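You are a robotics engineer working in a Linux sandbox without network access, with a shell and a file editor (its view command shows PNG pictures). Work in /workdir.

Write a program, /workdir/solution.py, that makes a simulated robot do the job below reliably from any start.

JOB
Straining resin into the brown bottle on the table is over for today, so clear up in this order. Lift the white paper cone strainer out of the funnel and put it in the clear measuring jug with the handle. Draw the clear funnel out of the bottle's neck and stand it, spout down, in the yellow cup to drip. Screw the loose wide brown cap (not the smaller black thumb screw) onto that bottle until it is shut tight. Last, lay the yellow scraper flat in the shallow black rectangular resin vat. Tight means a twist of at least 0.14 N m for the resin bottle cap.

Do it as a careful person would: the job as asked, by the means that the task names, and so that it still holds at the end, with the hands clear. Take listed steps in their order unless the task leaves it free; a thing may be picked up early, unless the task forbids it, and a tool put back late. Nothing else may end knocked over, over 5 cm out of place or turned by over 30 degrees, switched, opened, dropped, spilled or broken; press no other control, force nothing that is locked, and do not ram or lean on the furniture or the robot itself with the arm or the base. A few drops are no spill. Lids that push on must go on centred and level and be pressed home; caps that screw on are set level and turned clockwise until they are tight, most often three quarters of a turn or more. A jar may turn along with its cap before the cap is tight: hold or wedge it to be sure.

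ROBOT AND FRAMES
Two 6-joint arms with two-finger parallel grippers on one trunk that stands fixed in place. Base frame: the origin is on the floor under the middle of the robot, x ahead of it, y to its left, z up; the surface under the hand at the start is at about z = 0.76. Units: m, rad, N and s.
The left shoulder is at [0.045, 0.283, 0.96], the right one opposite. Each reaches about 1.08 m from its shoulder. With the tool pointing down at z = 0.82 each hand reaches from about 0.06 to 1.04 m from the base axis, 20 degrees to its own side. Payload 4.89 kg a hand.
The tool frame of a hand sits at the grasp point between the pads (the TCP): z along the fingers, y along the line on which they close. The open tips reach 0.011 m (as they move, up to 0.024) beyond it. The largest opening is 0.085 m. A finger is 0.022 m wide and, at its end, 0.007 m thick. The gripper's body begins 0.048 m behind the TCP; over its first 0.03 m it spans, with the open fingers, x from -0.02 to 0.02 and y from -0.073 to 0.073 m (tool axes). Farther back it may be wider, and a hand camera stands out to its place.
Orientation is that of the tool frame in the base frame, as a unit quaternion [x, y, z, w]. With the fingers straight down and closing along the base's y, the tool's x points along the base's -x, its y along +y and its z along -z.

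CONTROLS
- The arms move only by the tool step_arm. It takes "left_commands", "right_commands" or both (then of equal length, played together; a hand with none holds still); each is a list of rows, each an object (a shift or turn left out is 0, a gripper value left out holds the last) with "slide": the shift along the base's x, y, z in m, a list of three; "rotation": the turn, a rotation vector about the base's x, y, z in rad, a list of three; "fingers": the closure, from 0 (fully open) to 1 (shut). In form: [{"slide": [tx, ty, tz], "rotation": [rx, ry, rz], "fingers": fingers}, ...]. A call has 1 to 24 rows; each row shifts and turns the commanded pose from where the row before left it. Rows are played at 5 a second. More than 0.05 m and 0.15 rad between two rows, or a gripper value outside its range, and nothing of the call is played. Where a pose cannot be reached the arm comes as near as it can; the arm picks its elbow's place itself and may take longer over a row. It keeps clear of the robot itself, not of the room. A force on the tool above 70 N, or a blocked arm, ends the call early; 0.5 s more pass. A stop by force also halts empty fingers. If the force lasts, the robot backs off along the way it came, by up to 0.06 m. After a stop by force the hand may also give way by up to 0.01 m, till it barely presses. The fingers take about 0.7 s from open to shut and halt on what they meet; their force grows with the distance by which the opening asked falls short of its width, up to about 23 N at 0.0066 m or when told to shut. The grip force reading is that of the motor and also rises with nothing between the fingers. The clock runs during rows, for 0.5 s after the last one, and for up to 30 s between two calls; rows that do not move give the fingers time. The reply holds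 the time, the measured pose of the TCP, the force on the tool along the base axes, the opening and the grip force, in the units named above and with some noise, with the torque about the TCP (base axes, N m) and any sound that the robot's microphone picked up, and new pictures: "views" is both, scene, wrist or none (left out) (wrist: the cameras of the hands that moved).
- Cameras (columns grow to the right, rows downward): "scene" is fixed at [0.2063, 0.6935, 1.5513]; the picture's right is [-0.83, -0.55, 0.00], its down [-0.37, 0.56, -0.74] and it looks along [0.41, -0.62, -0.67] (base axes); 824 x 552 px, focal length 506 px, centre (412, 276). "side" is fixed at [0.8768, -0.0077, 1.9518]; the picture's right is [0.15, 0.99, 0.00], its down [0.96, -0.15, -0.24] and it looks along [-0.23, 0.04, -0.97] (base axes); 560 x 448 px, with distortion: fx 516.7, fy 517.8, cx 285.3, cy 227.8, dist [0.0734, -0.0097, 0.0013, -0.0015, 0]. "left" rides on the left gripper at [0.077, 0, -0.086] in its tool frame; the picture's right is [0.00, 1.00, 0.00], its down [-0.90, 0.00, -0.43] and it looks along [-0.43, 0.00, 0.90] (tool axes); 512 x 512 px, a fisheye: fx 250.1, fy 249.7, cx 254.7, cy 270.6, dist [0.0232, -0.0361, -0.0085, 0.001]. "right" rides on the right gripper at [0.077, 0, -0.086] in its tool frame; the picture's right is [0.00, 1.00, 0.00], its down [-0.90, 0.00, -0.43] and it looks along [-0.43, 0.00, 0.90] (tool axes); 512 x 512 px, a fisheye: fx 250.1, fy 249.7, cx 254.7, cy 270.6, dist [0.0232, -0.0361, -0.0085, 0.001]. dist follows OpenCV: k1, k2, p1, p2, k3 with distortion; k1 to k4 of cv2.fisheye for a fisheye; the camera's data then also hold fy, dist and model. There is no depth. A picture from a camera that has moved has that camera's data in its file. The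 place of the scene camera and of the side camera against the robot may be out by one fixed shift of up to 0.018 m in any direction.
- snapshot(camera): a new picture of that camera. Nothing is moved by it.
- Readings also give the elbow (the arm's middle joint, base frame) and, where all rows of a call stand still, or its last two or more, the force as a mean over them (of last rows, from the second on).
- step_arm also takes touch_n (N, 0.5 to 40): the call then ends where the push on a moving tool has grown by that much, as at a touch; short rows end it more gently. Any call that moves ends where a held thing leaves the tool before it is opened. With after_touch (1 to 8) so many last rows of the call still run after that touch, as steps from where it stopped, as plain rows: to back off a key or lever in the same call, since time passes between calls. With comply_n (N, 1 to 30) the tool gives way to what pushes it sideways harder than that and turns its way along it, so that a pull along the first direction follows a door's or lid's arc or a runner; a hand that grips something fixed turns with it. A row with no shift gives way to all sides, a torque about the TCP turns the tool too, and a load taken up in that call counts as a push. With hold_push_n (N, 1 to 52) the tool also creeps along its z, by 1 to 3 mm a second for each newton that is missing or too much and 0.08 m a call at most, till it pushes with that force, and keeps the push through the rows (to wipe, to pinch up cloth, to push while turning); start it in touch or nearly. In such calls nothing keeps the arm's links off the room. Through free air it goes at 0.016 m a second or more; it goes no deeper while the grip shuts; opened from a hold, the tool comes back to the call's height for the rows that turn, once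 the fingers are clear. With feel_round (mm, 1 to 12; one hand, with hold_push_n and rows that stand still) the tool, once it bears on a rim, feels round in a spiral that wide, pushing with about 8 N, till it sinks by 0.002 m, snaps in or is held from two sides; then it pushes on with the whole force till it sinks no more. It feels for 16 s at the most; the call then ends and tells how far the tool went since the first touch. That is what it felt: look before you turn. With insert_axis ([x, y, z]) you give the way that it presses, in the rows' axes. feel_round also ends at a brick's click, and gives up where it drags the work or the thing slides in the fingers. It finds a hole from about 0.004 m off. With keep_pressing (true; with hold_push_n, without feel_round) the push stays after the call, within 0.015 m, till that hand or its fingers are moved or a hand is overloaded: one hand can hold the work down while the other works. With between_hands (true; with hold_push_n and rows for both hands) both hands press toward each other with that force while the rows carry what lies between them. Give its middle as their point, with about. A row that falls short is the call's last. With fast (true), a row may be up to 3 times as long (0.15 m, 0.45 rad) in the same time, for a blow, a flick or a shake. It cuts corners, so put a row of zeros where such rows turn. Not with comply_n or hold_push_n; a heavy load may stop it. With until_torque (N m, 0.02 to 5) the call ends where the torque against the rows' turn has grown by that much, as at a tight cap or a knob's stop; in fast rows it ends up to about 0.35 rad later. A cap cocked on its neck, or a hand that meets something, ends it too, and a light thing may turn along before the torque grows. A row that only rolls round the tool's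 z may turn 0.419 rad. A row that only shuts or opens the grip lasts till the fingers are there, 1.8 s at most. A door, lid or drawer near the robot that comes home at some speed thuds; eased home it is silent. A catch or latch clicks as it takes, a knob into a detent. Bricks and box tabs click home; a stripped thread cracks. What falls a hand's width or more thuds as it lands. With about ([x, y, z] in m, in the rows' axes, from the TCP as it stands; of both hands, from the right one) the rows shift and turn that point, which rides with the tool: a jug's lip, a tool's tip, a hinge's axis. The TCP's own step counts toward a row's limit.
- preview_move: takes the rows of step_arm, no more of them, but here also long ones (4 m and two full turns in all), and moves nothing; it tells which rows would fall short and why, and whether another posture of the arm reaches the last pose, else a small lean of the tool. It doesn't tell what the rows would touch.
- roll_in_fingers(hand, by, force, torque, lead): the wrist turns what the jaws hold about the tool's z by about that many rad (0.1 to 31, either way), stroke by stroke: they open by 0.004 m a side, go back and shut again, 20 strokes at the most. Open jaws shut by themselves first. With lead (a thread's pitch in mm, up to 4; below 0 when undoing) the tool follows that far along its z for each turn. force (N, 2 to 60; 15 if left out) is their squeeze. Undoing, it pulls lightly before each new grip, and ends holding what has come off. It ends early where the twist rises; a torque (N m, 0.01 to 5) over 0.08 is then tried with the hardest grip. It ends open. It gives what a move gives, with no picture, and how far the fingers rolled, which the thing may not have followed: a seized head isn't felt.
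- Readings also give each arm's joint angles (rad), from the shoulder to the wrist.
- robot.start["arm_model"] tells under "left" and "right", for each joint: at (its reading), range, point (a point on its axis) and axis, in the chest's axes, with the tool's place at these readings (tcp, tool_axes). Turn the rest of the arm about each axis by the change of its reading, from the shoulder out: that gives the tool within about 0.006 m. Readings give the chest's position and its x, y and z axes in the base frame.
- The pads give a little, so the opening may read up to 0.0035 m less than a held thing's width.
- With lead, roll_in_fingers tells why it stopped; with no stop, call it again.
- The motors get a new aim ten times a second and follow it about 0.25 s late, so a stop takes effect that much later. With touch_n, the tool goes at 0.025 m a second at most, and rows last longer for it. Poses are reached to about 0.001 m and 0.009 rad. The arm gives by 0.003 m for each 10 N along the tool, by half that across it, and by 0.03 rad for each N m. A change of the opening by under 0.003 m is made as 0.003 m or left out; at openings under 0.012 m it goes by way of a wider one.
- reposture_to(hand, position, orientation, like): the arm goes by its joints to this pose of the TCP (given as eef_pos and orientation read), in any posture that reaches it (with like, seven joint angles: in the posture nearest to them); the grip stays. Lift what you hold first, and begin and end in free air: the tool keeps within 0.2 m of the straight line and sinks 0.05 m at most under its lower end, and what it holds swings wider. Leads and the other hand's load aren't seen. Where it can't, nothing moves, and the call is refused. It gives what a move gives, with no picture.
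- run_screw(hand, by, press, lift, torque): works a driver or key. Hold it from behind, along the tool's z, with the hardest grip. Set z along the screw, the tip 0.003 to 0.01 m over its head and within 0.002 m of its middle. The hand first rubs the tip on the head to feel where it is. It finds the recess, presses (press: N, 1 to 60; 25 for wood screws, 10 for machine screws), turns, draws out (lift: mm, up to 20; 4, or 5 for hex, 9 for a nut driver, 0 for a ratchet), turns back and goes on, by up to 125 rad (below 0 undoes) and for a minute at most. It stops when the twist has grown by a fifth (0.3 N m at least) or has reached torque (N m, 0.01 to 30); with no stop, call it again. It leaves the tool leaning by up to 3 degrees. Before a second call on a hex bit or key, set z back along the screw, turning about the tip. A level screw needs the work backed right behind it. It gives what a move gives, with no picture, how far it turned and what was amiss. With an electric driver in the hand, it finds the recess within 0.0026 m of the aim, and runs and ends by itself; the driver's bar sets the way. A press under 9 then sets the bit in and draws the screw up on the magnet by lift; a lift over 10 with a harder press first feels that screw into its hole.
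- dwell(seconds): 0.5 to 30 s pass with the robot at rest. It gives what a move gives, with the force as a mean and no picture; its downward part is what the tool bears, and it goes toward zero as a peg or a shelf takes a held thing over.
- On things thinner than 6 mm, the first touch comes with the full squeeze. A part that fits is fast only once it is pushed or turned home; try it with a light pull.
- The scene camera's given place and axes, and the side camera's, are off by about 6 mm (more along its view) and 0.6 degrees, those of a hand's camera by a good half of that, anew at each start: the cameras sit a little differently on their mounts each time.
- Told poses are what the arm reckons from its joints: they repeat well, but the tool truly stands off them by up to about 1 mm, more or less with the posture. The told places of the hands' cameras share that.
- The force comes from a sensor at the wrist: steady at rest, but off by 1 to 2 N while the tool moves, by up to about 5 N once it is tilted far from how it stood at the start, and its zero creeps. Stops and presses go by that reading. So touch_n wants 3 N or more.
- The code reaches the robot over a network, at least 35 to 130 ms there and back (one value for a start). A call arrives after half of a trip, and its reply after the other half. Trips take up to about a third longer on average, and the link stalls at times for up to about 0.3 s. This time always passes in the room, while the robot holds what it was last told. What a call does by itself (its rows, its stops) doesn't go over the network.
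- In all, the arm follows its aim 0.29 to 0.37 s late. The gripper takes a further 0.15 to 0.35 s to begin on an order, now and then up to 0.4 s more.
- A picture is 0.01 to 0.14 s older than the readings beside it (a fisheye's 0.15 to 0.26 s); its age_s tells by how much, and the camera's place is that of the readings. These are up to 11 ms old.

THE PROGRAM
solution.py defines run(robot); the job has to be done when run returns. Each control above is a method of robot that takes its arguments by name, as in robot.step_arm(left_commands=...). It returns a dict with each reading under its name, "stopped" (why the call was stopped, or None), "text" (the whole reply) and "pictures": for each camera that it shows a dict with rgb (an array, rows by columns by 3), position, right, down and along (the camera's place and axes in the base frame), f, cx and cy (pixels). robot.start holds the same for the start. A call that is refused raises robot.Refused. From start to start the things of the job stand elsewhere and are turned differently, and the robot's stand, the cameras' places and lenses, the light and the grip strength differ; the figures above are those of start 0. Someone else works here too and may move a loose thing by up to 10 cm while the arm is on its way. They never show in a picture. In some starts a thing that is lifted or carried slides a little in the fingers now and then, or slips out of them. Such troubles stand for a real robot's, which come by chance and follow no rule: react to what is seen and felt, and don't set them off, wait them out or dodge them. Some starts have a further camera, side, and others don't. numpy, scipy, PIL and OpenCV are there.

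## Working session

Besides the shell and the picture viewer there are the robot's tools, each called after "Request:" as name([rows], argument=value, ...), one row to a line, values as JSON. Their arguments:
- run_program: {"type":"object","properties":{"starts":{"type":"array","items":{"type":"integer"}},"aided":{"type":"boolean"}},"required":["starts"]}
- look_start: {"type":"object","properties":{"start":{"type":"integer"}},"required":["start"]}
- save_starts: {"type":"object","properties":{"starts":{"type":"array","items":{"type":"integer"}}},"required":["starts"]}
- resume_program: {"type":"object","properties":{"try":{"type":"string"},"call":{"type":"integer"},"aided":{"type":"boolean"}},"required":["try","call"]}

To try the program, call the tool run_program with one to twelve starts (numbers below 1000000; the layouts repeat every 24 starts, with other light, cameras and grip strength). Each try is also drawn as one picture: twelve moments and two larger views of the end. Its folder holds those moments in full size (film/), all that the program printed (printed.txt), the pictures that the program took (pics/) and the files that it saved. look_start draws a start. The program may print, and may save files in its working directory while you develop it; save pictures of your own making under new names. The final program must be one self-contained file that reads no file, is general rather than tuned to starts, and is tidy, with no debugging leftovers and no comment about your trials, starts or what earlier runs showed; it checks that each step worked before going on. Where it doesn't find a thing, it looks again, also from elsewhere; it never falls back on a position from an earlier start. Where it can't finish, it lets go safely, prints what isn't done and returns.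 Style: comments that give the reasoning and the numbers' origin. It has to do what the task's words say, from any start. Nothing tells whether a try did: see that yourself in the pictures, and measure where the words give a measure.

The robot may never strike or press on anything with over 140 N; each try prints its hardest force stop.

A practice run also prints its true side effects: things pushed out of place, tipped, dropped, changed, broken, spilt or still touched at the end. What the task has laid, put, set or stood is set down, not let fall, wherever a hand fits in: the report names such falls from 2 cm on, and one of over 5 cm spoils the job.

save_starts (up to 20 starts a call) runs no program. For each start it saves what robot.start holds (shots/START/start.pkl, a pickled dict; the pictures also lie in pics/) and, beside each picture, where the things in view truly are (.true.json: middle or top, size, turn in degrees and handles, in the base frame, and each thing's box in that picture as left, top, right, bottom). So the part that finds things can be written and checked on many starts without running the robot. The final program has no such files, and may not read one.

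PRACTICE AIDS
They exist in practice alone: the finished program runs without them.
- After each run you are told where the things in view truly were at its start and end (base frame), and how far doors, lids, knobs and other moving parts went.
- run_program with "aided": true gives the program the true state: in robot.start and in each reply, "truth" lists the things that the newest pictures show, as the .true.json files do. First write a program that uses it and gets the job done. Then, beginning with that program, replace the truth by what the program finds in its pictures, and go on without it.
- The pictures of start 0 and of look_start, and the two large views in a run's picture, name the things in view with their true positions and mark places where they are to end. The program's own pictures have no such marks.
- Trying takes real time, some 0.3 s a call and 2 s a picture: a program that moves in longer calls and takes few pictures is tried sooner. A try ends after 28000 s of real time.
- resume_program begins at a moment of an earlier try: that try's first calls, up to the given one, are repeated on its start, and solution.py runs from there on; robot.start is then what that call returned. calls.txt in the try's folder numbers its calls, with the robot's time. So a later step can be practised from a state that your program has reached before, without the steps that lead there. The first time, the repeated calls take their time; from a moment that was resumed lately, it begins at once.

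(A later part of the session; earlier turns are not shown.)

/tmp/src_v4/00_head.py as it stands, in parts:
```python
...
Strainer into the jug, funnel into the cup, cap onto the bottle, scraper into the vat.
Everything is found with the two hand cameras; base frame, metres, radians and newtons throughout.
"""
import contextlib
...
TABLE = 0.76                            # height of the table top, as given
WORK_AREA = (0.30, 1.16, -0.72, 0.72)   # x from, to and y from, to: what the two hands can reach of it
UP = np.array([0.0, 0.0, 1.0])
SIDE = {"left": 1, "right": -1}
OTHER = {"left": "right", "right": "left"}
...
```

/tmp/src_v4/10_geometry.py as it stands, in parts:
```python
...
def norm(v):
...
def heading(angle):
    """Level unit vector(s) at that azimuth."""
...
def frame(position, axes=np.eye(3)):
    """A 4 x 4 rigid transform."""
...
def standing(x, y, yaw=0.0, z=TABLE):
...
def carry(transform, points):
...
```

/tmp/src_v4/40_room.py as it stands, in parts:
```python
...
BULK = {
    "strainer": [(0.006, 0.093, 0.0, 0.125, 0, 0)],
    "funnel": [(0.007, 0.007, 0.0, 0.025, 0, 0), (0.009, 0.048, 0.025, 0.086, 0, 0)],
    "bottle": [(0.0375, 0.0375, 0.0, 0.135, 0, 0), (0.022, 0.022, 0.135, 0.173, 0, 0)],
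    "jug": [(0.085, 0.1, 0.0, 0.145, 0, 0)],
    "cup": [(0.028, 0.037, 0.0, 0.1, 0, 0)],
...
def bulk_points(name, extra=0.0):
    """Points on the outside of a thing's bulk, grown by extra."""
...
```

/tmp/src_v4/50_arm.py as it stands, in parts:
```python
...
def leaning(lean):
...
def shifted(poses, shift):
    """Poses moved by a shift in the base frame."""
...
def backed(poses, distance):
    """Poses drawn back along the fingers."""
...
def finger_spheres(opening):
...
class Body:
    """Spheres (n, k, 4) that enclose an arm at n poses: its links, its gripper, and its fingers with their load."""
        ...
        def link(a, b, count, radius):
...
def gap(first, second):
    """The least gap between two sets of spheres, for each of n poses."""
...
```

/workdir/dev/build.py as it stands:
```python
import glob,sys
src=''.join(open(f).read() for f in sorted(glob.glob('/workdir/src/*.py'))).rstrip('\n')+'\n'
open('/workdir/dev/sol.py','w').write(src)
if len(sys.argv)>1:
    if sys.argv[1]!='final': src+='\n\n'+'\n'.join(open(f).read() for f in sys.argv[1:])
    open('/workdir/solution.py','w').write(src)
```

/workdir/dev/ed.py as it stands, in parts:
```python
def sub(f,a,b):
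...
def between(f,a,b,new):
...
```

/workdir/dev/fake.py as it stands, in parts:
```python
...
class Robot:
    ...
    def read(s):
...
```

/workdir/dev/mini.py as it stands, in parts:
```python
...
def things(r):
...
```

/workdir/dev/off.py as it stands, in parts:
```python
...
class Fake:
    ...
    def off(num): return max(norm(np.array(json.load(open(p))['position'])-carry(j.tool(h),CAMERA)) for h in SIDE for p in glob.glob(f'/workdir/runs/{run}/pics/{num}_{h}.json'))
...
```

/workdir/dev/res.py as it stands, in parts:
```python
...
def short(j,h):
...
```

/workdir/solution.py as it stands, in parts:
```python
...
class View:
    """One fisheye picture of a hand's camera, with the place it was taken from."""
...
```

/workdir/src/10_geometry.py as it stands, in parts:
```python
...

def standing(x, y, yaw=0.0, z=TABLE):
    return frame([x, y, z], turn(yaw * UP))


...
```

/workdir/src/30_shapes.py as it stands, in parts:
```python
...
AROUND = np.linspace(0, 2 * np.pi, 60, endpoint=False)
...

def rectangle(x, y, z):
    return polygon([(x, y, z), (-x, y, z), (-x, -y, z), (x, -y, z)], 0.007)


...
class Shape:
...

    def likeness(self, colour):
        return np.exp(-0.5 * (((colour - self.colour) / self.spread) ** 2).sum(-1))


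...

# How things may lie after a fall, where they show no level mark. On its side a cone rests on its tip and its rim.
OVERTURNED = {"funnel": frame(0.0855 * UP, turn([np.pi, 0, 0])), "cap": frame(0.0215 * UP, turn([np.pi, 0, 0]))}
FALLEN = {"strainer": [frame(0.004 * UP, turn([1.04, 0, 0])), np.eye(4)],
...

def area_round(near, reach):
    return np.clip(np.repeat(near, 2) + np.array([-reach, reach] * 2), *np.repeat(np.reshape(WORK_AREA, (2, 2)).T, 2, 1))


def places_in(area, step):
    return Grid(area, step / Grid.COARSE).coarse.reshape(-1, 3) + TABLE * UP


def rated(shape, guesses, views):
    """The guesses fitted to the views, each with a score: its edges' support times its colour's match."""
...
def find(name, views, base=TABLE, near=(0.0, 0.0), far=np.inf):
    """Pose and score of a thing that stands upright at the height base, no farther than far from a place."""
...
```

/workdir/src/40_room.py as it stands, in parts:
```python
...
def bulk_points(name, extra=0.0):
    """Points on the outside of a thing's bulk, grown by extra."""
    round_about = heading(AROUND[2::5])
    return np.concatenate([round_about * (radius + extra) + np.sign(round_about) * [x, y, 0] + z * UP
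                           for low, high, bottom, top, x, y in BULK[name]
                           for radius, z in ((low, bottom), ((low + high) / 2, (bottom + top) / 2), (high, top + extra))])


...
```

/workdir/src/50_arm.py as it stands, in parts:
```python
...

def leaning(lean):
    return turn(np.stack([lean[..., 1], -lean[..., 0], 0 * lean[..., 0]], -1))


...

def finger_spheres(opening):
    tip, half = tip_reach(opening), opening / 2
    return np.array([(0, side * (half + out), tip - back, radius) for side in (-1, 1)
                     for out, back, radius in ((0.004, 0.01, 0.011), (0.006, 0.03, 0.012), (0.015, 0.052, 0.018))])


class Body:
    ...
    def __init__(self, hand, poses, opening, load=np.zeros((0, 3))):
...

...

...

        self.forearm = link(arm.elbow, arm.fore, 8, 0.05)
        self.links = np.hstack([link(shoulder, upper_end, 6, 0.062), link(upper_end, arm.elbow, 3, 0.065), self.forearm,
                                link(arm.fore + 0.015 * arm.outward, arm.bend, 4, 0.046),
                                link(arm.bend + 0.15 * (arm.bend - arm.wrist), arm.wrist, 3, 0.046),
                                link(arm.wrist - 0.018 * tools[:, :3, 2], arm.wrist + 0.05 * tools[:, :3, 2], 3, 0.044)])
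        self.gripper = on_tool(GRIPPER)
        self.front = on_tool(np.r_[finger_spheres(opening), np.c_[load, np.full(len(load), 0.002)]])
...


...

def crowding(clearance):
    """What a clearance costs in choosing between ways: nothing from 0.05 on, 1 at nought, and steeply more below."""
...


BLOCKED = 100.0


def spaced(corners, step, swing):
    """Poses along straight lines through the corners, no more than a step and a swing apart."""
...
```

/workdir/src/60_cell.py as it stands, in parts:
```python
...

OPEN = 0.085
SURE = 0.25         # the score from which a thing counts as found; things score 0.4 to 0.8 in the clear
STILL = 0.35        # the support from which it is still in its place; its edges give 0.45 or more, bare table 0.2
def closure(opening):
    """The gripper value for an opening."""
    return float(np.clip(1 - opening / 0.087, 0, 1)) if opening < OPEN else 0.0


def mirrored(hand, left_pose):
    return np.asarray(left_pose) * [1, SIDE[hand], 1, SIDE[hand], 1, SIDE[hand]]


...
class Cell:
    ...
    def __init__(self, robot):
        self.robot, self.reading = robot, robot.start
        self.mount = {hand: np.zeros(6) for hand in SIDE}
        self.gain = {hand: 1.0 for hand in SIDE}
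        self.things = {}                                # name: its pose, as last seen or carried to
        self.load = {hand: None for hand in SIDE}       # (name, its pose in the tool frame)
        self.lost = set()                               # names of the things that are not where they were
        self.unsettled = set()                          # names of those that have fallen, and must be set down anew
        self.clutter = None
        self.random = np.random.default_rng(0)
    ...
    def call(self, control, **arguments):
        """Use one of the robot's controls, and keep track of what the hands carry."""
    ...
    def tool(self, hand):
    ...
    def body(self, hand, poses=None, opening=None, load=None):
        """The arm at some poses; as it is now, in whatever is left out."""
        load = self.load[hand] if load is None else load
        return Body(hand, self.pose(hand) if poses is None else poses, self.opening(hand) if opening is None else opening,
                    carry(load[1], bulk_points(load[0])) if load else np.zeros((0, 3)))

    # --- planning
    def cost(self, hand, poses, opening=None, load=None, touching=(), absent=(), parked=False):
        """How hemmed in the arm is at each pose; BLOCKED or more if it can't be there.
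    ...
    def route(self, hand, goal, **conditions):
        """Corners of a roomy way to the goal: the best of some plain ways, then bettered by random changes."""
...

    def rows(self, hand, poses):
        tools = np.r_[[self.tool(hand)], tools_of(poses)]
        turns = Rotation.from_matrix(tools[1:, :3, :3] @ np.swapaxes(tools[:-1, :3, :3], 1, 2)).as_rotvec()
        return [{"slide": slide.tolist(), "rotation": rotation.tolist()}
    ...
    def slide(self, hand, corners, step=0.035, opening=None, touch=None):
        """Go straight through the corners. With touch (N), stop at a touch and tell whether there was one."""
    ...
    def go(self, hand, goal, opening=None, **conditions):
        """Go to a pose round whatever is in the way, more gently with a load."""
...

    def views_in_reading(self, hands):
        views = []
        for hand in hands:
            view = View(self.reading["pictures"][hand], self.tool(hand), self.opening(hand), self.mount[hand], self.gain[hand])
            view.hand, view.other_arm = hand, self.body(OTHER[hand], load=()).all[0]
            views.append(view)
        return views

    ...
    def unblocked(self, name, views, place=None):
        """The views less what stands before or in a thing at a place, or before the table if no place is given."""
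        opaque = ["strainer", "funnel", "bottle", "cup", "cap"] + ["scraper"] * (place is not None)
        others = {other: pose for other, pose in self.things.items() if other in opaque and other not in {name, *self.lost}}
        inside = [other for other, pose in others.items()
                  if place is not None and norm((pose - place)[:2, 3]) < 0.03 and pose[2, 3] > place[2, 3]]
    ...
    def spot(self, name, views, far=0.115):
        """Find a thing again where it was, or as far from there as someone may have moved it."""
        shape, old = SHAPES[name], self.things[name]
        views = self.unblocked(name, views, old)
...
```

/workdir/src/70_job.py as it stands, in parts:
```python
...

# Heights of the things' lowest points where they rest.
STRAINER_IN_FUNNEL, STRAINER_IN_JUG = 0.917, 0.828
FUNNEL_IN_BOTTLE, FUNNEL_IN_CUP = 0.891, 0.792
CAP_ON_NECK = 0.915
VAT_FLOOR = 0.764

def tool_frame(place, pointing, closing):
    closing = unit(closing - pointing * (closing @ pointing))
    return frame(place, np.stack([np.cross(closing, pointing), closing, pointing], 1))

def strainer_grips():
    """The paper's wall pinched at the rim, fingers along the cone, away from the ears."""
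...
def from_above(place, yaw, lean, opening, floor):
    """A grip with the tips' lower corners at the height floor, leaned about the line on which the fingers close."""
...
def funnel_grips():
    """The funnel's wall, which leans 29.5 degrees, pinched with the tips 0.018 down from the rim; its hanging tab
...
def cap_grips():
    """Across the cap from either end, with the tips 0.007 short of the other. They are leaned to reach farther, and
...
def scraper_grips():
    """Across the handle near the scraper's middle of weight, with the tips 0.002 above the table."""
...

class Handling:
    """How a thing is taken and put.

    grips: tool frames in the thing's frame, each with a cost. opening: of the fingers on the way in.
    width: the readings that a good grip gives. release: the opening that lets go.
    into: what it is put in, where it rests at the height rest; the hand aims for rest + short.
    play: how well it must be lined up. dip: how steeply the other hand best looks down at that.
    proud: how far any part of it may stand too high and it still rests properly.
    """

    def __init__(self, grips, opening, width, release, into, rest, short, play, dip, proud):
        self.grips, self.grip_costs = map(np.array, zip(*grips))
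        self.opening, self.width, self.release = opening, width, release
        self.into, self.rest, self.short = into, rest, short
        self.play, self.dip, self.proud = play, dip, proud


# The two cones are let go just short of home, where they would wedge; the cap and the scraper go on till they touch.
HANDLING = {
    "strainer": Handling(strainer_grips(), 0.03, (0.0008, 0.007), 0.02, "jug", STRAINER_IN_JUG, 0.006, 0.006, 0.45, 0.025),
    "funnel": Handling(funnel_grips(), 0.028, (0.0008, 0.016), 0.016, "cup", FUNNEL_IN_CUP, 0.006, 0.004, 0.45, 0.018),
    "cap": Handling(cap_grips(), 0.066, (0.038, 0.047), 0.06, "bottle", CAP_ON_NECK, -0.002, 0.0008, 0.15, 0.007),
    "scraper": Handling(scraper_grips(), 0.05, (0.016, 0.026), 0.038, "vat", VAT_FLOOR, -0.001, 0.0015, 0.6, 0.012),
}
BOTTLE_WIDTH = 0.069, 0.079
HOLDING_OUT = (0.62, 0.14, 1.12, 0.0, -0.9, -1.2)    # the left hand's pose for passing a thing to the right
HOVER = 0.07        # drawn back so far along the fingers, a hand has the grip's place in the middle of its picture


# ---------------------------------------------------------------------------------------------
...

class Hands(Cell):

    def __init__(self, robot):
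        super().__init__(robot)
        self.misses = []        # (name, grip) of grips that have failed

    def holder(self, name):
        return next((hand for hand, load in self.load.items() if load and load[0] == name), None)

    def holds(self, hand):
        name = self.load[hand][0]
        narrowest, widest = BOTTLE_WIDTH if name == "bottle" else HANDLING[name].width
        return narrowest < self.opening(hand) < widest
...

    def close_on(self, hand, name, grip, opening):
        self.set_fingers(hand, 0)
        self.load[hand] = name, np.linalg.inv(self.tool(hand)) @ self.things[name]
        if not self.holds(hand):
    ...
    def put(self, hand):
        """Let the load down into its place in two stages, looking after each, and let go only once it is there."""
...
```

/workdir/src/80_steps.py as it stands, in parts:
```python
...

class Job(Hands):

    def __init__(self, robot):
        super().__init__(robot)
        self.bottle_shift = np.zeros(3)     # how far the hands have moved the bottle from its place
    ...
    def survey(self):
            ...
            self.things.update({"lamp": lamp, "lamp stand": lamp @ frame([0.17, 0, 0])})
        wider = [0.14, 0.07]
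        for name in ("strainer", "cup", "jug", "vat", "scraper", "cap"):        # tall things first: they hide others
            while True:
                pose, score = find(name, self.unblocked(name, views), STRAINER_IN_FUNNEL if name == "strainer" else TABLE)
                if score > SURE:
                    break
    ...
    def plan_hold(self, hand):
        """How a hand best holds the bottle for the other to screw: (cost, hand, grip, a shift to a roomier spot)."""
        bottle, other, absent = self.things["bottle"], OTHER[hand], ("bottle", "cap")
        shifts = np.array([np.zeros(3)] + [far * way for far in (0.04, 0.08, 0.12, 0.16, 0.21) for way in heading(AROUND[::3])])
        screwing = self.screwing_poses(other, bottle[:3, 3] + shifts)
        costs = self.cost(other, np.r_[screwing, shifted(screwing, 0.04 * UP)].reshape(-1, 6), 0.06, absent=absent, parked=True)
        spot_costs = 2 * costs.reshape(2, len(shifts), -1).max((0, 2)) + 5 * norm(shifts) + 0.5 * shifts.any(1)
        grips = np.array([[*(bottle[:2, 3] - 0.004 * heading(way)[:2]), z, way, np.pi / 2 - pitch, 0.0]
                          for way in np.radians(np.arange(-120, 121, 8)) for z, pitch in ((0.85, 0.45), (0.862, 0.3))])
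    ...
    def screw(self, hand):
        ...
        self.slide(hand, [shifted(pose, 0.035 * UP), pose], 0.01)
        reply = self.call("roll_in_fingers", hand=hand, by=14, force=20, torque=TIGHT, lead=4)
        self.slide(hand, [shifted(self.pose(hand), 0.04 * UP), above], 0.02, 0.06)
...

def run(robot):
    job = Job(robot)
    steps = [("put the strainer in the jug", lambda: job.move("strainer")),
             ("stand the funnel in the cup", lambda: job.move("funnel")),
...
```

```bash
cd /workdir && sed -n 44,70p src/30_shapes.py; awk 'length>120{print FILENAME": "FNR": "$0}' src/*.py; cat dev/ed.py; cat dev/lg.py; cat dev/res.py
```

```text
        from_below = all(self.shows) and eye[2] < self.lower[0, 2]
        parts = [(curve[seen[shows]], self.along[seen[shows]])
                 for curve, shows in zip((self.lower, self.upper), self.shows[::-1 if from_below else 1])]
        for i in np.flatnonzero(facing * np.roll(facing, -1) < 0) if self.flanks else []:
            j = (i + 1) % len(facing)
            share = facing[i] / (facing[i] - facing[j])
            low, high = (curve[i] + share * (curve[j] - curve[i]) for curve in (self.lower, self.upper))
            steps = np.linspace(0.08, 0.92, int(norm(high - low) / 0.006) + 2)[:, None]
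            parts.append((low + steps * (high - low), np.tile(unit(high - low), (len(steps), 1))))
        return parts


class Shape:
    """A thing's walls in its own frame (origin at its lowest middle point, z up), and how it looks.

    mark: a level curve that is sought from above. colour, spread: of what lies inside that curve, in the
    channels of View.colour. period: the yaw after which it looks the same (0 if it is round).
    levels: the shares of the mark's height at which that colour shows.
    """

    def __init__(self, walls, mark, colour, spread, period=0.0, levels=(1.0,)):
        self.walls, self.mark, self.period = walls, mark, period
        self.inside = np.stack([mark[::3] * [share, share, level] for share in (0.3, 0.7) for level in levels])
        self.colour, self.spread = np.array(colour, np.float32), np.array(spread, np.float32)
        self.points = np.concatenate([np.r_[wall.lower, wall.upper] for wall in walls])
        self.step = 0.003 + norm(mark[:, :2]).max() / 10        # fine enough for a search not to miss it

src/30_shapes.py: 128: IN_GRIP = np.array([0.004, 0.001, 0.004, 0.02, 0.1, 0.02])      # in the tool's axes: between flat pads it can slide and pivot
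src/30_shapes.py: 274:     return np.clip(np.repeat(near, 2) + np.array([-reach, reach] * 2), *np.repeat(np.reshape(WORK_AREA, (2, 2)).T, 2, 1))
src/40_room.py: 73:                            for radius, z in ((low, bottom), ((low + high) / 2, (bottom + top) / 2), (high, top + extra))])
src/50_arm.py: 107:                                 link(arm.wrist - 0.018 * tools[:, :3, 2], arm.wrist + 0.05 * tools[:, :3, 2], 3, 0.044)])
src/60_cell.py: 62:         return frame(self.reading[f"{hand}_eef_pos"], Rotation.from_quat(self.reading[f"{hand}_orientation"]).as_matrix())
src/60_cell.py: 73:         return Body(hand, self.pose(hand) if poses is None else poses, self.opening(hand) if opening is None else opening,
src/60_cell.py: 163:         self.slide(hand, self.route(hand, goal, opening=widest, **conditions), 0.025 if self.load[hand] else 0.038, opening)
src/60_cell.py: 184:             view = View(self.reading["pictures"][hand], self.tool(hand), self.opening(hand), self.mount[hand], self.gain[hand])
src/60_cell.py: 197:         others = {other: pose for other, pose in self.things.items() if other in opaque and other not in {name, *self.lost}}
src/60_cell.py: 206:             before = [body for other, body in bodies.items() if other in inside or norm(body.mean(0) - view.eye) < limit]
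src/60_cell.py: 249:         changes = np.array([(x, 0, z, 0, 0, 0) for x, z, _ in slides] + [(0, 0, 0, 0, pivot, 0) for pivot in (-0.17, 0.17)])
src/70_job.py: 32:     return tool_frame(np.array([*place, height]) - 0.015 * np.sin(lean) * heading(yaw), pointing, heading(yaw + np.pi / 2))
src/70_job.py: 41:         grips += [(tool_frame(0.042 * out + 0.086 * UP - 0.006 * pointing, pointing, way * out), 3.0 * (abs(out[0]) > 0.7))
src/70_job.py: 50:     return [(end @ from_above((0, 0), yaw, lean, 0.043, max(0.007 - 0.01 * abs(lean), 0.0015)), max(4 * lean, -16 * lean))
src/70_job.py: 80:     "strainer": Handling(strainer_grips(), 0.03, (0.0008, 0.007), 0.02, "jug", STRAINER_IN_JUG, 0.006, 0.006, 0.45, 0.025),
src/70_job.py: 264:         costs = self.cost(hand, poses, OPEN, parked=True) + crowding(gap(self.body(hand, poses, OPEN).all, others) - 0.02)
src/80_steps.py: 51:                 pose, score = find(name, self.unblocked(name, views), STRAINER_IN_FUNNEL if name == "strainer" else TABLE)
src/80_steps.py: 152:         return seated > min(1.2 * max(hanging), 0.54)       # a seated one gives 0.6 or more in a level view, else under 0.5
src/80_steps.py: 155:         """Wet paper clings. Lift it only so far that the funnel's spout stays in the neck, till the funnel is back down."""
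src/80_steps.py: 178:         shifts = np.array([np.zeros(3)] + [far * way for far in (0.04, 0.08, 0.12, 0.16, 0.21) for way in heading(AROUND[::3])])
src/80_steps.py: 180:         costs = self.cost(other, np.r_[screwing, shifted(screwing, 0.04 * UP)].reshape(-1, 6), 0.06, absent=absent, parked=True)
src/80_steps.py: 184:         way_in = self.cost(hand, np.r_[grips, backed(grips, 0.035), backed(grips, HOVER)], OPEN, absent=absent, parked=True)
src/80_steps.py: 191:             costs = self.cost(hand, paths.reshape(-1, 6), 0.075, ("bottle", np.linalg.inv(grip)), ("table",), absent, True)
def sub(f,a,b):
    f='/workdir/src/'+f if not f.startswith(('/','dev')) else f
    s=open(f).read(); assert s.count(a)==1,(f,a,s.count(a)); open(f,'w').write(s.replace(a,b))
def between(f,a,b,new):
    f='/workdir/src/'+f if not f.startswith(('/','dev')) else f
    s=open(f).read(); i=s.index(a); k=s.index(b,i) if b else len(s); open(f,'w').write(s[:i]+new+s[k:])
"compact view of logs: lg.py [-a] run-prefix"
import sys,glob,re
A=sys.argv[1:]; full='-a' in A; A=[a for a in A if a!='-a']
runs=sorted(glob.glob('/workdir/runs/*')); pre=A[0] if A else runs[-1].split('/')[-1][:3]
for r in runs:
    if not r.split('/')[-1].startswith(pre): continue
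    print('==',r.split('/')[-1]); plan=[]; lastr=''
    for l in open(r+'/log.txt'):
        if 'joints allow' in l: continue
        l=l.rstrip(); e=re.search(r'err (\[.*?\])',l); big=e and max(map(abs,eval(e.group(1))))>4
        sc=re.search(r'\[\((\d\.\d+), (\d\.\d+)\)',l); low=sc and float(sc.group(1))*float(sc.group(2))<0.3
        m=re.search(r'plan_(pick) \((\w+).*-> \((\w+)',l)
        if m: plan.append(f'{m.group(2)[:4]}:{m.group(3)[0]}')
        if 'hand_over' in l: plan.append('HANDOVER')
        m=re.search(r'plan_(hold) \((\w+).*-> \((\S+) (\w+)',l)
        if m: plan.append(f'{m.group(2)[:4]}:{m.group(4)[0]}{float(m.group(3)):.1f}')
        ck=re.search(r'(?:check_load|spot).*-> (\d\.\d+)',l)
        if not full and 'RAISED' in l and l.split('RAISED')[1]==lastr: continue
        if 'RAISED' in l: lastr=l.split('RAISED')[1]
        elif 'recover' in l: lastr=''
        if 'roll_in' in l and 'torque asked' in l: plan.append('roll'+l.split('rolled: ')[1][:3]); continue
        if full or 'RAISED' in l or ('STOP' in l and "['touch']" not in l) or 'False' in l or big or low or (ck and float(ck.group(1))<0.43) or ' sup ' in l or 'NOTE' in l:
            print('  ',re.sub(r' \[0\.0[15], 0\.0[15],[^\]]*\]','',l)[:230])
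    print('   plan',*plan)
def resumed(robot,run,call):
    "a Job with the state that the given run had at its last picture before call"
    S=_pickle.load(open(f'/workdir/runs/{run}/state.pkl','rb')); st=S[max(k for k in S if k<=call)]
    j=Job(robot); j.things,j.load=st['things'],st['load']; _N[0]=call
    import os
    sv=f'/workdir/runs/{run}/survey.pkl'
    sv=_pickle.load(open(sv,'rb')); _pickle.dump(sv,open('survey.pkl','wb')); j.mount=sv[3]; j.clutter=Clutter.__new__(Clutter); j.clutter.field,j.clutter.origin=sv[1],sv[2]
    j.gain={h:82/np.median(cv2.imread(f'/workdir/runs/{run}/pics/000_{h}.png')) for h in SIDE}
    for h,l in j.load.items():
        if l: j.things[l[0]]=j.tool(h)@l[1]
    return j
def tr(j,*names):
    T=_truth(j.reading)
    for n in names:
        t=T.get(_TN[n]); _log('   truth',n,t and (t['centre'],t['tilt'],t['yaw']))
def short(j,h):
    r=j.reading; _log('  ',np.round(r[h+'_eef_pos'],4).tolist(),'F',r[h+'_force'],'M',r[h+'_moment'],'w',r[h+'_width'],[l for l in r['text'].split('\n') if not l.startswith(('left','right','chest','time'))])
```

```bash
cd /workdir && cp -r src /tmp/src_v5 && cat > /tmp/tidy.py <<'EOF'
exec(open('/workdir/dev/ed.py').read())

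# ---- head
sub('00_head.py','''Everything is found with the two hand cameras; base frame, metres, radians and newtons throughout.
''','''
The two hand cameras first look over the table, and each thing is found by fitting a model of its edges to their
pictures. A thing is looked at again on the way to it, in the fingers, and after it is put down; whatever has been
moved or has slipped is searched for and taken up anew. Base frame, metres, radians and newtons throughout.
''')

# ---- geometry
sub('10_geometry.py','''def standing(x, y, yaw=0.0, z=TABLE):
''','''def standing(x, y, yaw=0.0, z=TABLE):
    """The pose of an upright thing."""
''')

# ---- shapes
sub('30_shapes.py','''IN_GRIP = np.array([0.004, 0.001, 0.004, 0.02, 0.1, 0.02])      # in the tool's axes: between flat pads it can slide and pivot
''','''IN_GRIP = np.array([0.004, 0.001, 0.004, 0.02, 0.1, 0.02])      # tool axes: between flat pads it can slide and pivot
''')
sub('30_shapes.py','''def area_round(near, reach):
    return np.clip(np.repeat(near, 2) + np.array([-reach, reach] * 2), *np.repeat(np.reshape(WORK_AREA, (2, 2)).T, 2, 1))


def places_in(area, step):
''','''def area_round(near, reach):
    """The part of the work area that lies within reach of a place, along x and y."""
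    lowest, highest = np.repeat(WORK_AREA[::2], 2), np.repeat(WORK_AREA[1::2], 2)
    return np.clip(np.repeat(near, 2) + np.array([-reach, reach] * 2), lowest, highest)


def places_in(area, step):
    """Points on the table, a step apart."""
''')
sub('30_shapes.py','''# How things may lie after a fall, where they show no level mark. On its side a cone rests on its tip and its rim.
''','''# How things may lie after a fall, where they show no level mark. On its side a cone rests on its tip and its rim,
# so it leans by a right angle less half its own.
''')
sub('30_shapes.py','''    def likeness(self, colour):
''','''    def likeness(self, colour):
        """How like the thing's colour some colours are, from 0 to 1."""
''')
sub('30_shapes.py','''def rectangle(x, y, z):
''','''def rectangle(x, y, z):
    """Points round a level rectangle of half length x and half width y."""
''')

# ---- room
sub('40_room.py','''    round_about = heading(AROUND[2::5])
    return np.concatenate([round_about * (radius + extra) + np.sign(round_about) * [x, y, 0] + z * UP
                           for low, high, bottom, top, x, y in BULK[name]
                           for radius, z in ((low, bottom), ((low + high) / 2, (bottom + top) / 2), (high, top + extra))])
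''','''    outward, rings = heading(AROUND[2::5]), []
    for low, high, bottom, top, x, y in BULK[name]:
        for radius, z in ((low, bottom), ((low + high) / 2, (bottom + top) / 2), (high, top + extra)):
            rings.append(outward * (radius + extra) + np.sign(outward) * [x, y, 0] + z * UP)
    return np.concatenate(rings)
''')

# ---- arm
sub('50_arm.py','''        self.forearm = link(arm.elbow, arm.fore, 8, 0.05)
        self.links = np.hstack([link(shoulder, upper_end, 6, 0.062), link(upper_end, arm.elbow, 3, 0.065), self.forearm,
                                link(arm.fore + 0.015 * arm.outward, arm.bend, 4, 0.046),
                                link(arm.bend + 0.15 * (arm.bend - arm.wrist), arm.wrist, 3, 0.046),
                                link(arm.wrist - 0.018 * tools[:, :3, 2], arm.wrist + 0.05 * tools[:, :3, 2], 3, 0.044)])
''','''        pointing = tools[:, :3, 2]
        self.forearm = link(arm.elbow, arm.fore, 8, 0.05)
        self.links = np.hstack([link(shoulder, upper_end, 6, 0.062), link(upper_end, arm.elbow, 3, 0.065), self.forearm,
                                link(arm.fore + 0.015 * arm.outward, arm.bend, 4, 0.046),
                                link(arm.bend + 0.15 * (arm.bend - arm.wrist), arm.wrist, 3, 0.046),
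                                link(arm.wrist - 0.018 * pointing, arm.wrist + 0.05 * pointing, 3, 0.044)])
''')
sub('50_arm.py','''def leaning(lean):
''','''def leaning(lean):
    """The turn that leans the fingers from straight down."""
''')
sub('50_arm.py','''def finger_spheres(opening):
''','''def finger_spheres(opening):
    """Spheres round each finger's tip, pad and link."""
''')
sub('50_arm.py','''def crowding(clearance):''','''BLOCKED = 100.0     # the cost of a pose that can't be taken


def crowding(clearance):''')
sub('50_arm.py','''BLOCKED = 100.0


def spaced''','''def spaced''')

# ---- cell
sub('60_cell.py','''OPEN = 0.085
''','''OPEN = 0.085        # the largest opening, as given
''')
sub('60_cell.py','''    """The gripper value for an opening."""
''','''    """The gripper value for an opening; the scale runs over 0.087, a little more than the fingers' travel."""
''')
sub('60_cell.py','''def mirrored(hand, left_pose):
''','''def mirrored(hand, left_pose):
    """A pose of the left hand, or its mirror image for the right."""
''')
sub('60_cell.py','''        self.mount = {hand: np.zeros(6) for hand in SIDE}
        self.gain = {hand: 1.0 for hand in SIDE}
        self.things = {}                                # name: its pose, as last seen or carried to
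        self.load = {hand: None for hand in SIDE}       # (name, its pose in the tool frame)
        self.lost = set()                               # names of the things that are not where they were
        self.unsettled = set()                          # names of those that have fallen, and must be set down anew
''','''        self.mount = {hand: np.zeros(6) for hand in SIDE}   # how each camera sits off its told place
        self.gain = {hand: 1.0 for hand in SIDE}            # what evens out its exposure
        self.load = {hand: None for hand in SIDE}           # (name, its pose in the tool frame)
        self.things = {}                                    # name: its pose, as last seen or carried to
        self.lost = set()                                   # names of the things that are not where they were
        self.unsettled = set()                              # names of those that have fallen, and must be put anew
''')
sub('60_cell.py','''        return frame(self.reading[f"{hand}_eef_pos"], Rotation.from_quat(self.reading[f"{hand}_orientation"]).as_matrix())
''','''        axes = Rotation.from_quat(self.reading[f"{hand}_orientation"]).as_matrix()
        return frame(self.reading[f"{hand}_eef_pos"], axes)
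''')
sub('60_cell.py','''        load = self.load[hand] if load is None else load
        return Body(hand, self.pose(hand) if poses is None else poses, self.opening(hand) if opening is None else opening,
                    carry(load[1], bulk_points(load[0])) if load else np.zeros((0, 3)))
''','''        poses = self.pose(hand) if poses is None else poses
        opening = self.opening(hand) if opening is None else opening
        load = self.load[hand] if load is None else load
        return Body(hand, poses, opening, carry(load[1], bulk_points(load[0])) if load else np.zeros((0, 3)))
''')
sub('60_cell.py','''    def rows(self, hand, poses):
''','''    def rows(self, hand, poses):
        """Rows for step_arm that lead through the poses."""
''')
sub('60_cell.py','''        self.slide(hand, self.route(hand, goal, opening=widest, **conditions), 0.025 if self.load[hand] else 0.038, opening)
''','''        corners = self.route(hand, goal, opening=widest, **conditions)
        self.slide(hand, corners, 0.025 if self.load[hand] else 0.038, opening)
''')
sub('60_cell.py','''    def views_in_reading(self, hands):
        views = []
        for hand in hands:
            view = View(self.reading["pictures"][hand], self.tool(hand), self.opening(hand), self.mount[hand], self.gain[hand])
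''','''    def views_in_reading(self, hands):
        """The last call's pictures, each with the other arm as it stood then."""
        views = []
        for hand in hands:
            picture = self.reading["pictures"][hand]
            view = View(picture, self.tool(hand), self.opening(hand), self.mount[hand], self.gain[hand])
''')
sub('60_cell.py','''        opaque = ["strainer", "funnel", "bottle", "cup", "cap"] + ["scraper"] * (place is not None)
        others = {other: pose for other, pose in self.things.items() if other in opaque and other not in {name, *self.lost}}
''','''        opaque = {"strainer", "funnel", "bottle", "cup", "cap", *["scraper"] * (place is not None)} - {name} - self.lost
        others = {other: pose for other, pose in self.things.items() if other in opaque}
''')
sub('60_cell.py','''            before = [body for other, body in bodies.items() if other in inside or norm(body.mean(0) - view.eye) < limit]
''','''            before = [body for other, body in bodies.items()
                      if other in inside or norm(body.mean(0) - view.eye) < limit]
''')
sub('60_cell.py','''        """Find a thing again where it was, or as far from there as someone may have moved it."""
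''','''        """Find a thing again where it was, or as far from there as someone may have moved it (0.1, and a margin)."""
''')
sub('60_cell.py','''        changes = np.array([(x, 0, z, 0, 0, 0) for x, z, _ in slides] + [(0, 0, 0, 0, pivot, 0) for pivot in (-0.17, 0.17)])
''','''        pivots = [(0, 0, 0, 0, angle, 0) for angle in (-0.17, 0.17)]
        changes = np.array([(x, 0, z, 0, 0, 0) for x, z, _ in slides] + pivots)
''')

# ---- handling
sub('70_job.py','''# Heights of the things' lowest points where they rest.
''','''# Heights of the things' lowest points where they rest; they follow from the shapes and the table's height.
''')
sub('70_job.py','''def tool_frame(place, pointing, closing):
''','''def tool_frame(place, pointing, closing):
    """The tool frame with the fingers along pointing, closing as nearly as can be along closing."""
''')
sub('70_job.py','''    return tool_frame(np.array([*place, height]) - 0.015 * np.sin(lean) * heading(yaw), pointing, heading(yaw + np.pi / 2))
''','''    point = np.array([*place, height]) - 0.015 * np.sin(lean) * heading(yaw)
    return tool_frame(point, pointing, heading(yaw + np.pi / 2))
''')
sub('70_job.py','''        grips += [(tool_frame(0.042 * out + 0.086 * UP - 0.006 * pointing, pointing, way * out), 3.0 * (abs(out[0]) > 0.7))
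                  for way in (-1, 1)]
''','''        point = 0.042 * out + 0.086 * UP - 0.006 * pointing
        grips += [(tool_frame(point, pointing, way * out), 3.0 * (abs(out[0]) > 0.7)) for way in (-1, 1)]
''')
sub('70_job.py','''    return [(end @ from_above((0, 0), yaw, lean, 0.043, max(0.007 - 0.01 * abs(lean), 0.0015)), max(4 * lean, -16 * lean))
            for end in (np.eye(4), OVERTURNED["cap"]) for yaw in AROUND[::3]
            for lean in (-0.35, -0.12, 0, 0.12, 0.25, 0.35, 0.45, 0.75, 1.05)]
''','''    return [(end @ from_above((0, 0), yaw, lean, 0.043, max(0.007 - 0.01 * abs(lean), 0.0015)),
             max(4 * lean, -16 * lean))
            for end in (np.eye(4), OVERTURNED["cap"]) for yaw in AROUND[::3]
            for lean in (-0.35, -0.12, 0, 0.12, 0.25, 0.35, 0.45, 0.75, 1.05)]
''')
between('70_job.py','class Handling:','BOTTLE_WIDTH','''class Handling:
    """How a thing is taken and put.

    grips: tool frames in the thing's frame, each with a cost. opening: of the fingers on the way in.
    width: the readings that a good grip gives. release: the opening that lets go.
    into: what it is put in, where it rests at the height rest; the hand aims for rest + short.
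    play: how well it must be lined up. dip: how steeply the other hand best looks down at that.
    proud: how far any part of it may stand too high and it still rests properly.
    """

    def __init__(self, grips, opening, width, release, into, rest, short, play, dip, proud):
        self.grips, self.grip_costs = map(np.array, zip(*grips))
        self.opening, self.width, self.release = opening, width, release
        self.into, self.rest, self.short = into, rest, short
        self.play, self.dip, self.proud = play, dip, proud


# The two cones are let go just short of home, where they would wedge; the cap and the scraper go on till they touch.
HANDLING = {
    "strainer": Handling(strainer_grips(), opening=0.03, width=(0.0008, 0.007), release=0.02,
                         into="jug", rest=STRAINER_IN_JUG, short=0.006, play=0.006, dip=0.45, proud=0.025),
    "funnel": Handling(funnel_grips(), opening=0.028, width=(0.0008, 0.016), release=0.016,
                       into="cup", rest=FUNNEL_IN_CUP, short=0.006, play=0.004, dip=0.45, proud=0.018),
    "cap": Handling(cap_grips(), opening=0.066, width=(0.038, 0.047), release=0.06,
                    into="bottle", rest=CAP_ON_NECK, short=-0.002, play=0.0008, dip=0.15, proud=0.007),
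    "scraper": Handling(scraper_grips(), opening=0.05, width=(0.016, 0.026), release=0.038,
                        into="vat", rest=VAT_FLOOR, short=-0.001, play=0.0015, dip=0.6, proud=0.012),
}
''')
sub('70_job.py','''BOTTLE_WIDTH = 0.069, 0.079
''','''BOTTLE_WIDTH = 0.069, 0.079                          # readings on its 0.075; the pads give a little
''')
sub('70_job.py','''class Hands(Cell):

''','''class Hands(Cell):
    """Taking, carrying and putting down, each checked by eye or by feel."""

''')
sub('70_job.py','''    def holder(self, name):
''','''    def holder(self, name):
        """The hand that holds a thing, or None."""
''')
sub('70_job.py','''    def holds(self, hand):
''','''    def holds(self, hand):
        """Whether the fingers stand as far apart as their load is thick."""
''')
sub('70_job.py','''    def close_on(self, hand, name, grip, opening):
''','''    def close_on(self, hand, name, grip, opening):
        """Shut the fingers on a thing, and check that it is between them."""
''')
sub('70_job.py','''        costs = self.cost(hand, poses, OPEN, parked=True) + crowding(gap(self.body(hand, poses, OPEN).all, others) - 0.02)
''','''        costs = self.cost(hand, poses, OPEN, parked=True)
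        costs += crowding(gap(self.body(hand, poses, OPEN).all, others) - 0.02)
''')

# ---- steps
sub('80_steps.py','''class Job(Hands):

''','''class Job(Hands):
    """The steps of the job. Each can be taken up again from wherever it was left off."""

''')
sub('80_steps.py','''            while True:
                pose, score = find(name, self.unblocked(name, views), STRAINER_IN_FUNNEL if name == "strainer" else TABLE)
''','''            base = STRAINER_IN_FUNNEL if name == "strainer" else TABLE
            while True:
                pose, score = find(name, self.unblocked(name, views), base)
''')
sub('80_steps.py','''        wider = [0.14, 0.07]
''','''        wider = [0.14, 0.07]        # further tours, should a thing not show
''')
sub('80_steps.py','''        return seated > min(1.2 * max(hanging), 0.54)       # a seated one gives 0.6 or more in a level view, else under 0.5
''','''        # In a level view a seated funnel's support is 0.6 or more, and under 0.5 where there is none.
        return seated > min(1.2 * max(hanging), 0.54)
''')
sub('80_steps.py','''        """Wet paper clings. Lift it only so far that the funnel's spout stays in the neck, till the funnel is back down."""
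''','''        """Wet paper clings. Lift it only so far that the spout stays in the neck, till the funnel is back down."""
''')
sub('80_steps.py','''        shifts = np.array([np.zeros(3)] + [far * way for far in (0.04, 0.08, 0.12, 0.16, 0.21) for way in heading(AROUND[::3])])
        screwing = self.screwing_poses(other, bottle[:3, 3] + shifts)
        costs = self.cost(other, np.r_[screwing, shifted(screwing, 0.04 * UP)].reshape(-1, 6), 0.06, absent=absent, parked=True)
''','''        conditions = {"absent": absent, "parked": True}
        shifts = np.vstack([np.zeros(3)] + [far * heading(AROUND[::3]) for far in (0.04, 0.08, 0.12, 0.16, 0.21)])
        screwing = self.screwing_poses(other, bottle[:3, 3] + shifts)
        costs = self.cost(other, np.r_[screwing, shifted(screwing, 0.04 * UP)].reshape(-1, 6), 0.06, **conditions)
''')
sub('80_steps.py','''        bottle, other, absent = self.things["bottle"], OTHER[hand], ("bottle", "cap")
        conditions = {"absent": absent, "parked": True}
''','''        bottle, other = self.things["bottle"], OTHER[hand]
        conditions = {"absent": ("bottle", "cap"), "parked": True}
''')
sub('80_steps.py','''        grips = np.array([[*(bottle[:2, 3] - 0.004''','''        # From the side, round the bottle's middle, with the fingers pitched down so that the wrist clears the table.
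        grips = np.array([[*(bottle[:2, 3] - 0.004''')
sub('80_steps.py','''np.r_[grips, backed(grips, 0.035), backed(grips, HOVER)], OPEN, absent=absent, parked=True)''','''np.r_[grips, backed(grips, 0.035), backed(grips, HOVER)], OPEN, **conditions)''')
sub('80_steps.py','''            costs = self.cost(hand, paths.reshape(-1, 6), 0.075, ("bottle", np.linalg.inv(grip)), ("table",), absent, True)
''','''            load = "bottle", np.linalg.inv(grip)
            costs = self.cost(hand, paths.reshape(-1, 6), 0.075, load, ("table",), **conditions)
''')
sub('80_steps.py','''        reply = self.call("roll_in_fingers"''','''        # The thread is a good turn long, with a pitch of 4 mm; two turns and more leave room for slip.
        reply = self.call("roll_in_fingers"''')
sub('80_steps.py','''def run(robot):
''','''def run(robot):
    """Do the steps in their order; if one can't be done, let go safely and say what is left."""
''')
EOF
python /tmp/tidy.py && awk 'length>120{print FILENAME": "FNR": "$0}' src/*.py; python dev/build.py dev/hook.py && python -c "
import ast;ast.parse(open('solution.py').read())" && head -c 1200 dev/fake.py
```

```text
"kinematic stand-in: checks planning on all layouts. usage: fake.py [-v] [-m seed] layouts..."
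exec(open('/workdir/dev/off.py').read())
REF={'resin bottle cap':(0.879,-0.089),'plate thumb screw':(0.941,-0.011),'alcohol wash tub':(0.765,-0.512),'build plate':(0.919,0.226),'small easel':(0.852,0.442),'printer hood':(1.137,-0.055),'spray trigger':(0.871,-0.466),'wash tub lid':(0.765,-0.512),'printed plaque':(0.853,0.441),'printer home button':(1.002,0.216),'crumpled paper towel':(0.892,0.259),'printer carriage':(1.136,0.233)}
KNOWN={16:(.05,0),14:(-.05,.05),7:(0,.05),15:(.05,0),6:(.05,0),2:(-.05,0)}
def stand(k):
    T=U.truth(k); d=[np.array(T[n]['centre'][:2])-REF[n] for n in REF if n in T and 'centre' in T[n]]
    for f in glob.glob(f'/workdir/runs/*_start{k}/survey.pkl'): d.append(pickle.load(open(f,'rb'))[0]['lamp'][:2,3]-[1.032,-0.193])
    d=[np.array(KNOWN[k])] if k in KNOWN else d
    return np.median(d,0) if d else None
# true furniture in start 0: x,y,yaw,hx,hy,top
BOX={'tub':(0.765,-0.512,0,0.067,0.08,0.866),'spray':(0.89,-0.476,0,0.035,0.035,0.97),'plate':(0.919,0.226,-75,0.07,0.04,0.79),'knob':(0.919,0.226,-75,0.025,0.03,0.848),'easel':(0.852,0.442,-121,0.043,0.03,0.882)
```

```bash
cd /workdir && cat dev/drop.py; cat /tmp/x.py; echo "DROP={'funnel':2,'cap':3}" > /tmp/x.py; python dev/build.py dev/hook.py /tmp/x.py dev/drop.py; (time python dev/fake.py 0 16 2>&1 | tail -8 | cut -c1-200)
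```

```text
# ---- practice only: let go of the load somewhere on its way, to exercise the recovery
_DROPS={}; _R=np.random.default_rng(int(_time.time()*1000)%2**31); _slide=Cell.slide
def _sl(self,hand,corners,step=0.035,opening=None,touch=None):
    l=self.load[hand]
    if l and l[0] in DROP and _DROPS.get(l[0],0)<DROP[l[0]] and not touch and step>=0.02:
        _DROPS[l[0]]=_DROPS.get(l[0],0)+1
        P=spaced([self.pose(hand),*corners],step,3.5*step)[1:]; k=min(_R.integers(len(P)),20); rows=self.rows(hand,P[:k+3]); rows[k]['fingers']=closure(HANDLING[l[0]].opening)
        self.reading=self.robot.step_arm(**{hand+'_commands':rows}); _N[0]+=1
        self.things[l[0]]=self.tool(hand)@l[1]
        _log(f'#{_N[0]} NOTE forced drop',l[0],self.things[l[0]][:3,3].round(3))
        self.slipped(hand)
    return _slide(self,hand,corners,step,opening,touch)
Cell.slide=_sl
ATTEMPTS=2
_put=Job.put
def _p(self,hand):
    if self.load[hand][0]==['strainer','funnel','cap','scraper'][int(round(self.robot.start['left_eef_pos'][0]*1e4))%4]:
        self.bring(hand,self.clear_of([HANDLING[self.load[hand][0]].into],HANDLING[self.load[hand][0]].rest)); raise Trouble('forced')
    return _put(self,hand)
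Job.put=_p
0  str l fun l cap r hl 3.3/0.08 hr 3.4/0.04 scr r | arm:-0 | 181s cpu4
16  str l fun r cap r hl 324.0/0.12 hr 10.0/0.16 scr r | tub:24 spray:23 lamp:23 arm:0 | 181s cpu4
real	0m8.001s
user	0m7.337s
sys	0m0.693s
```

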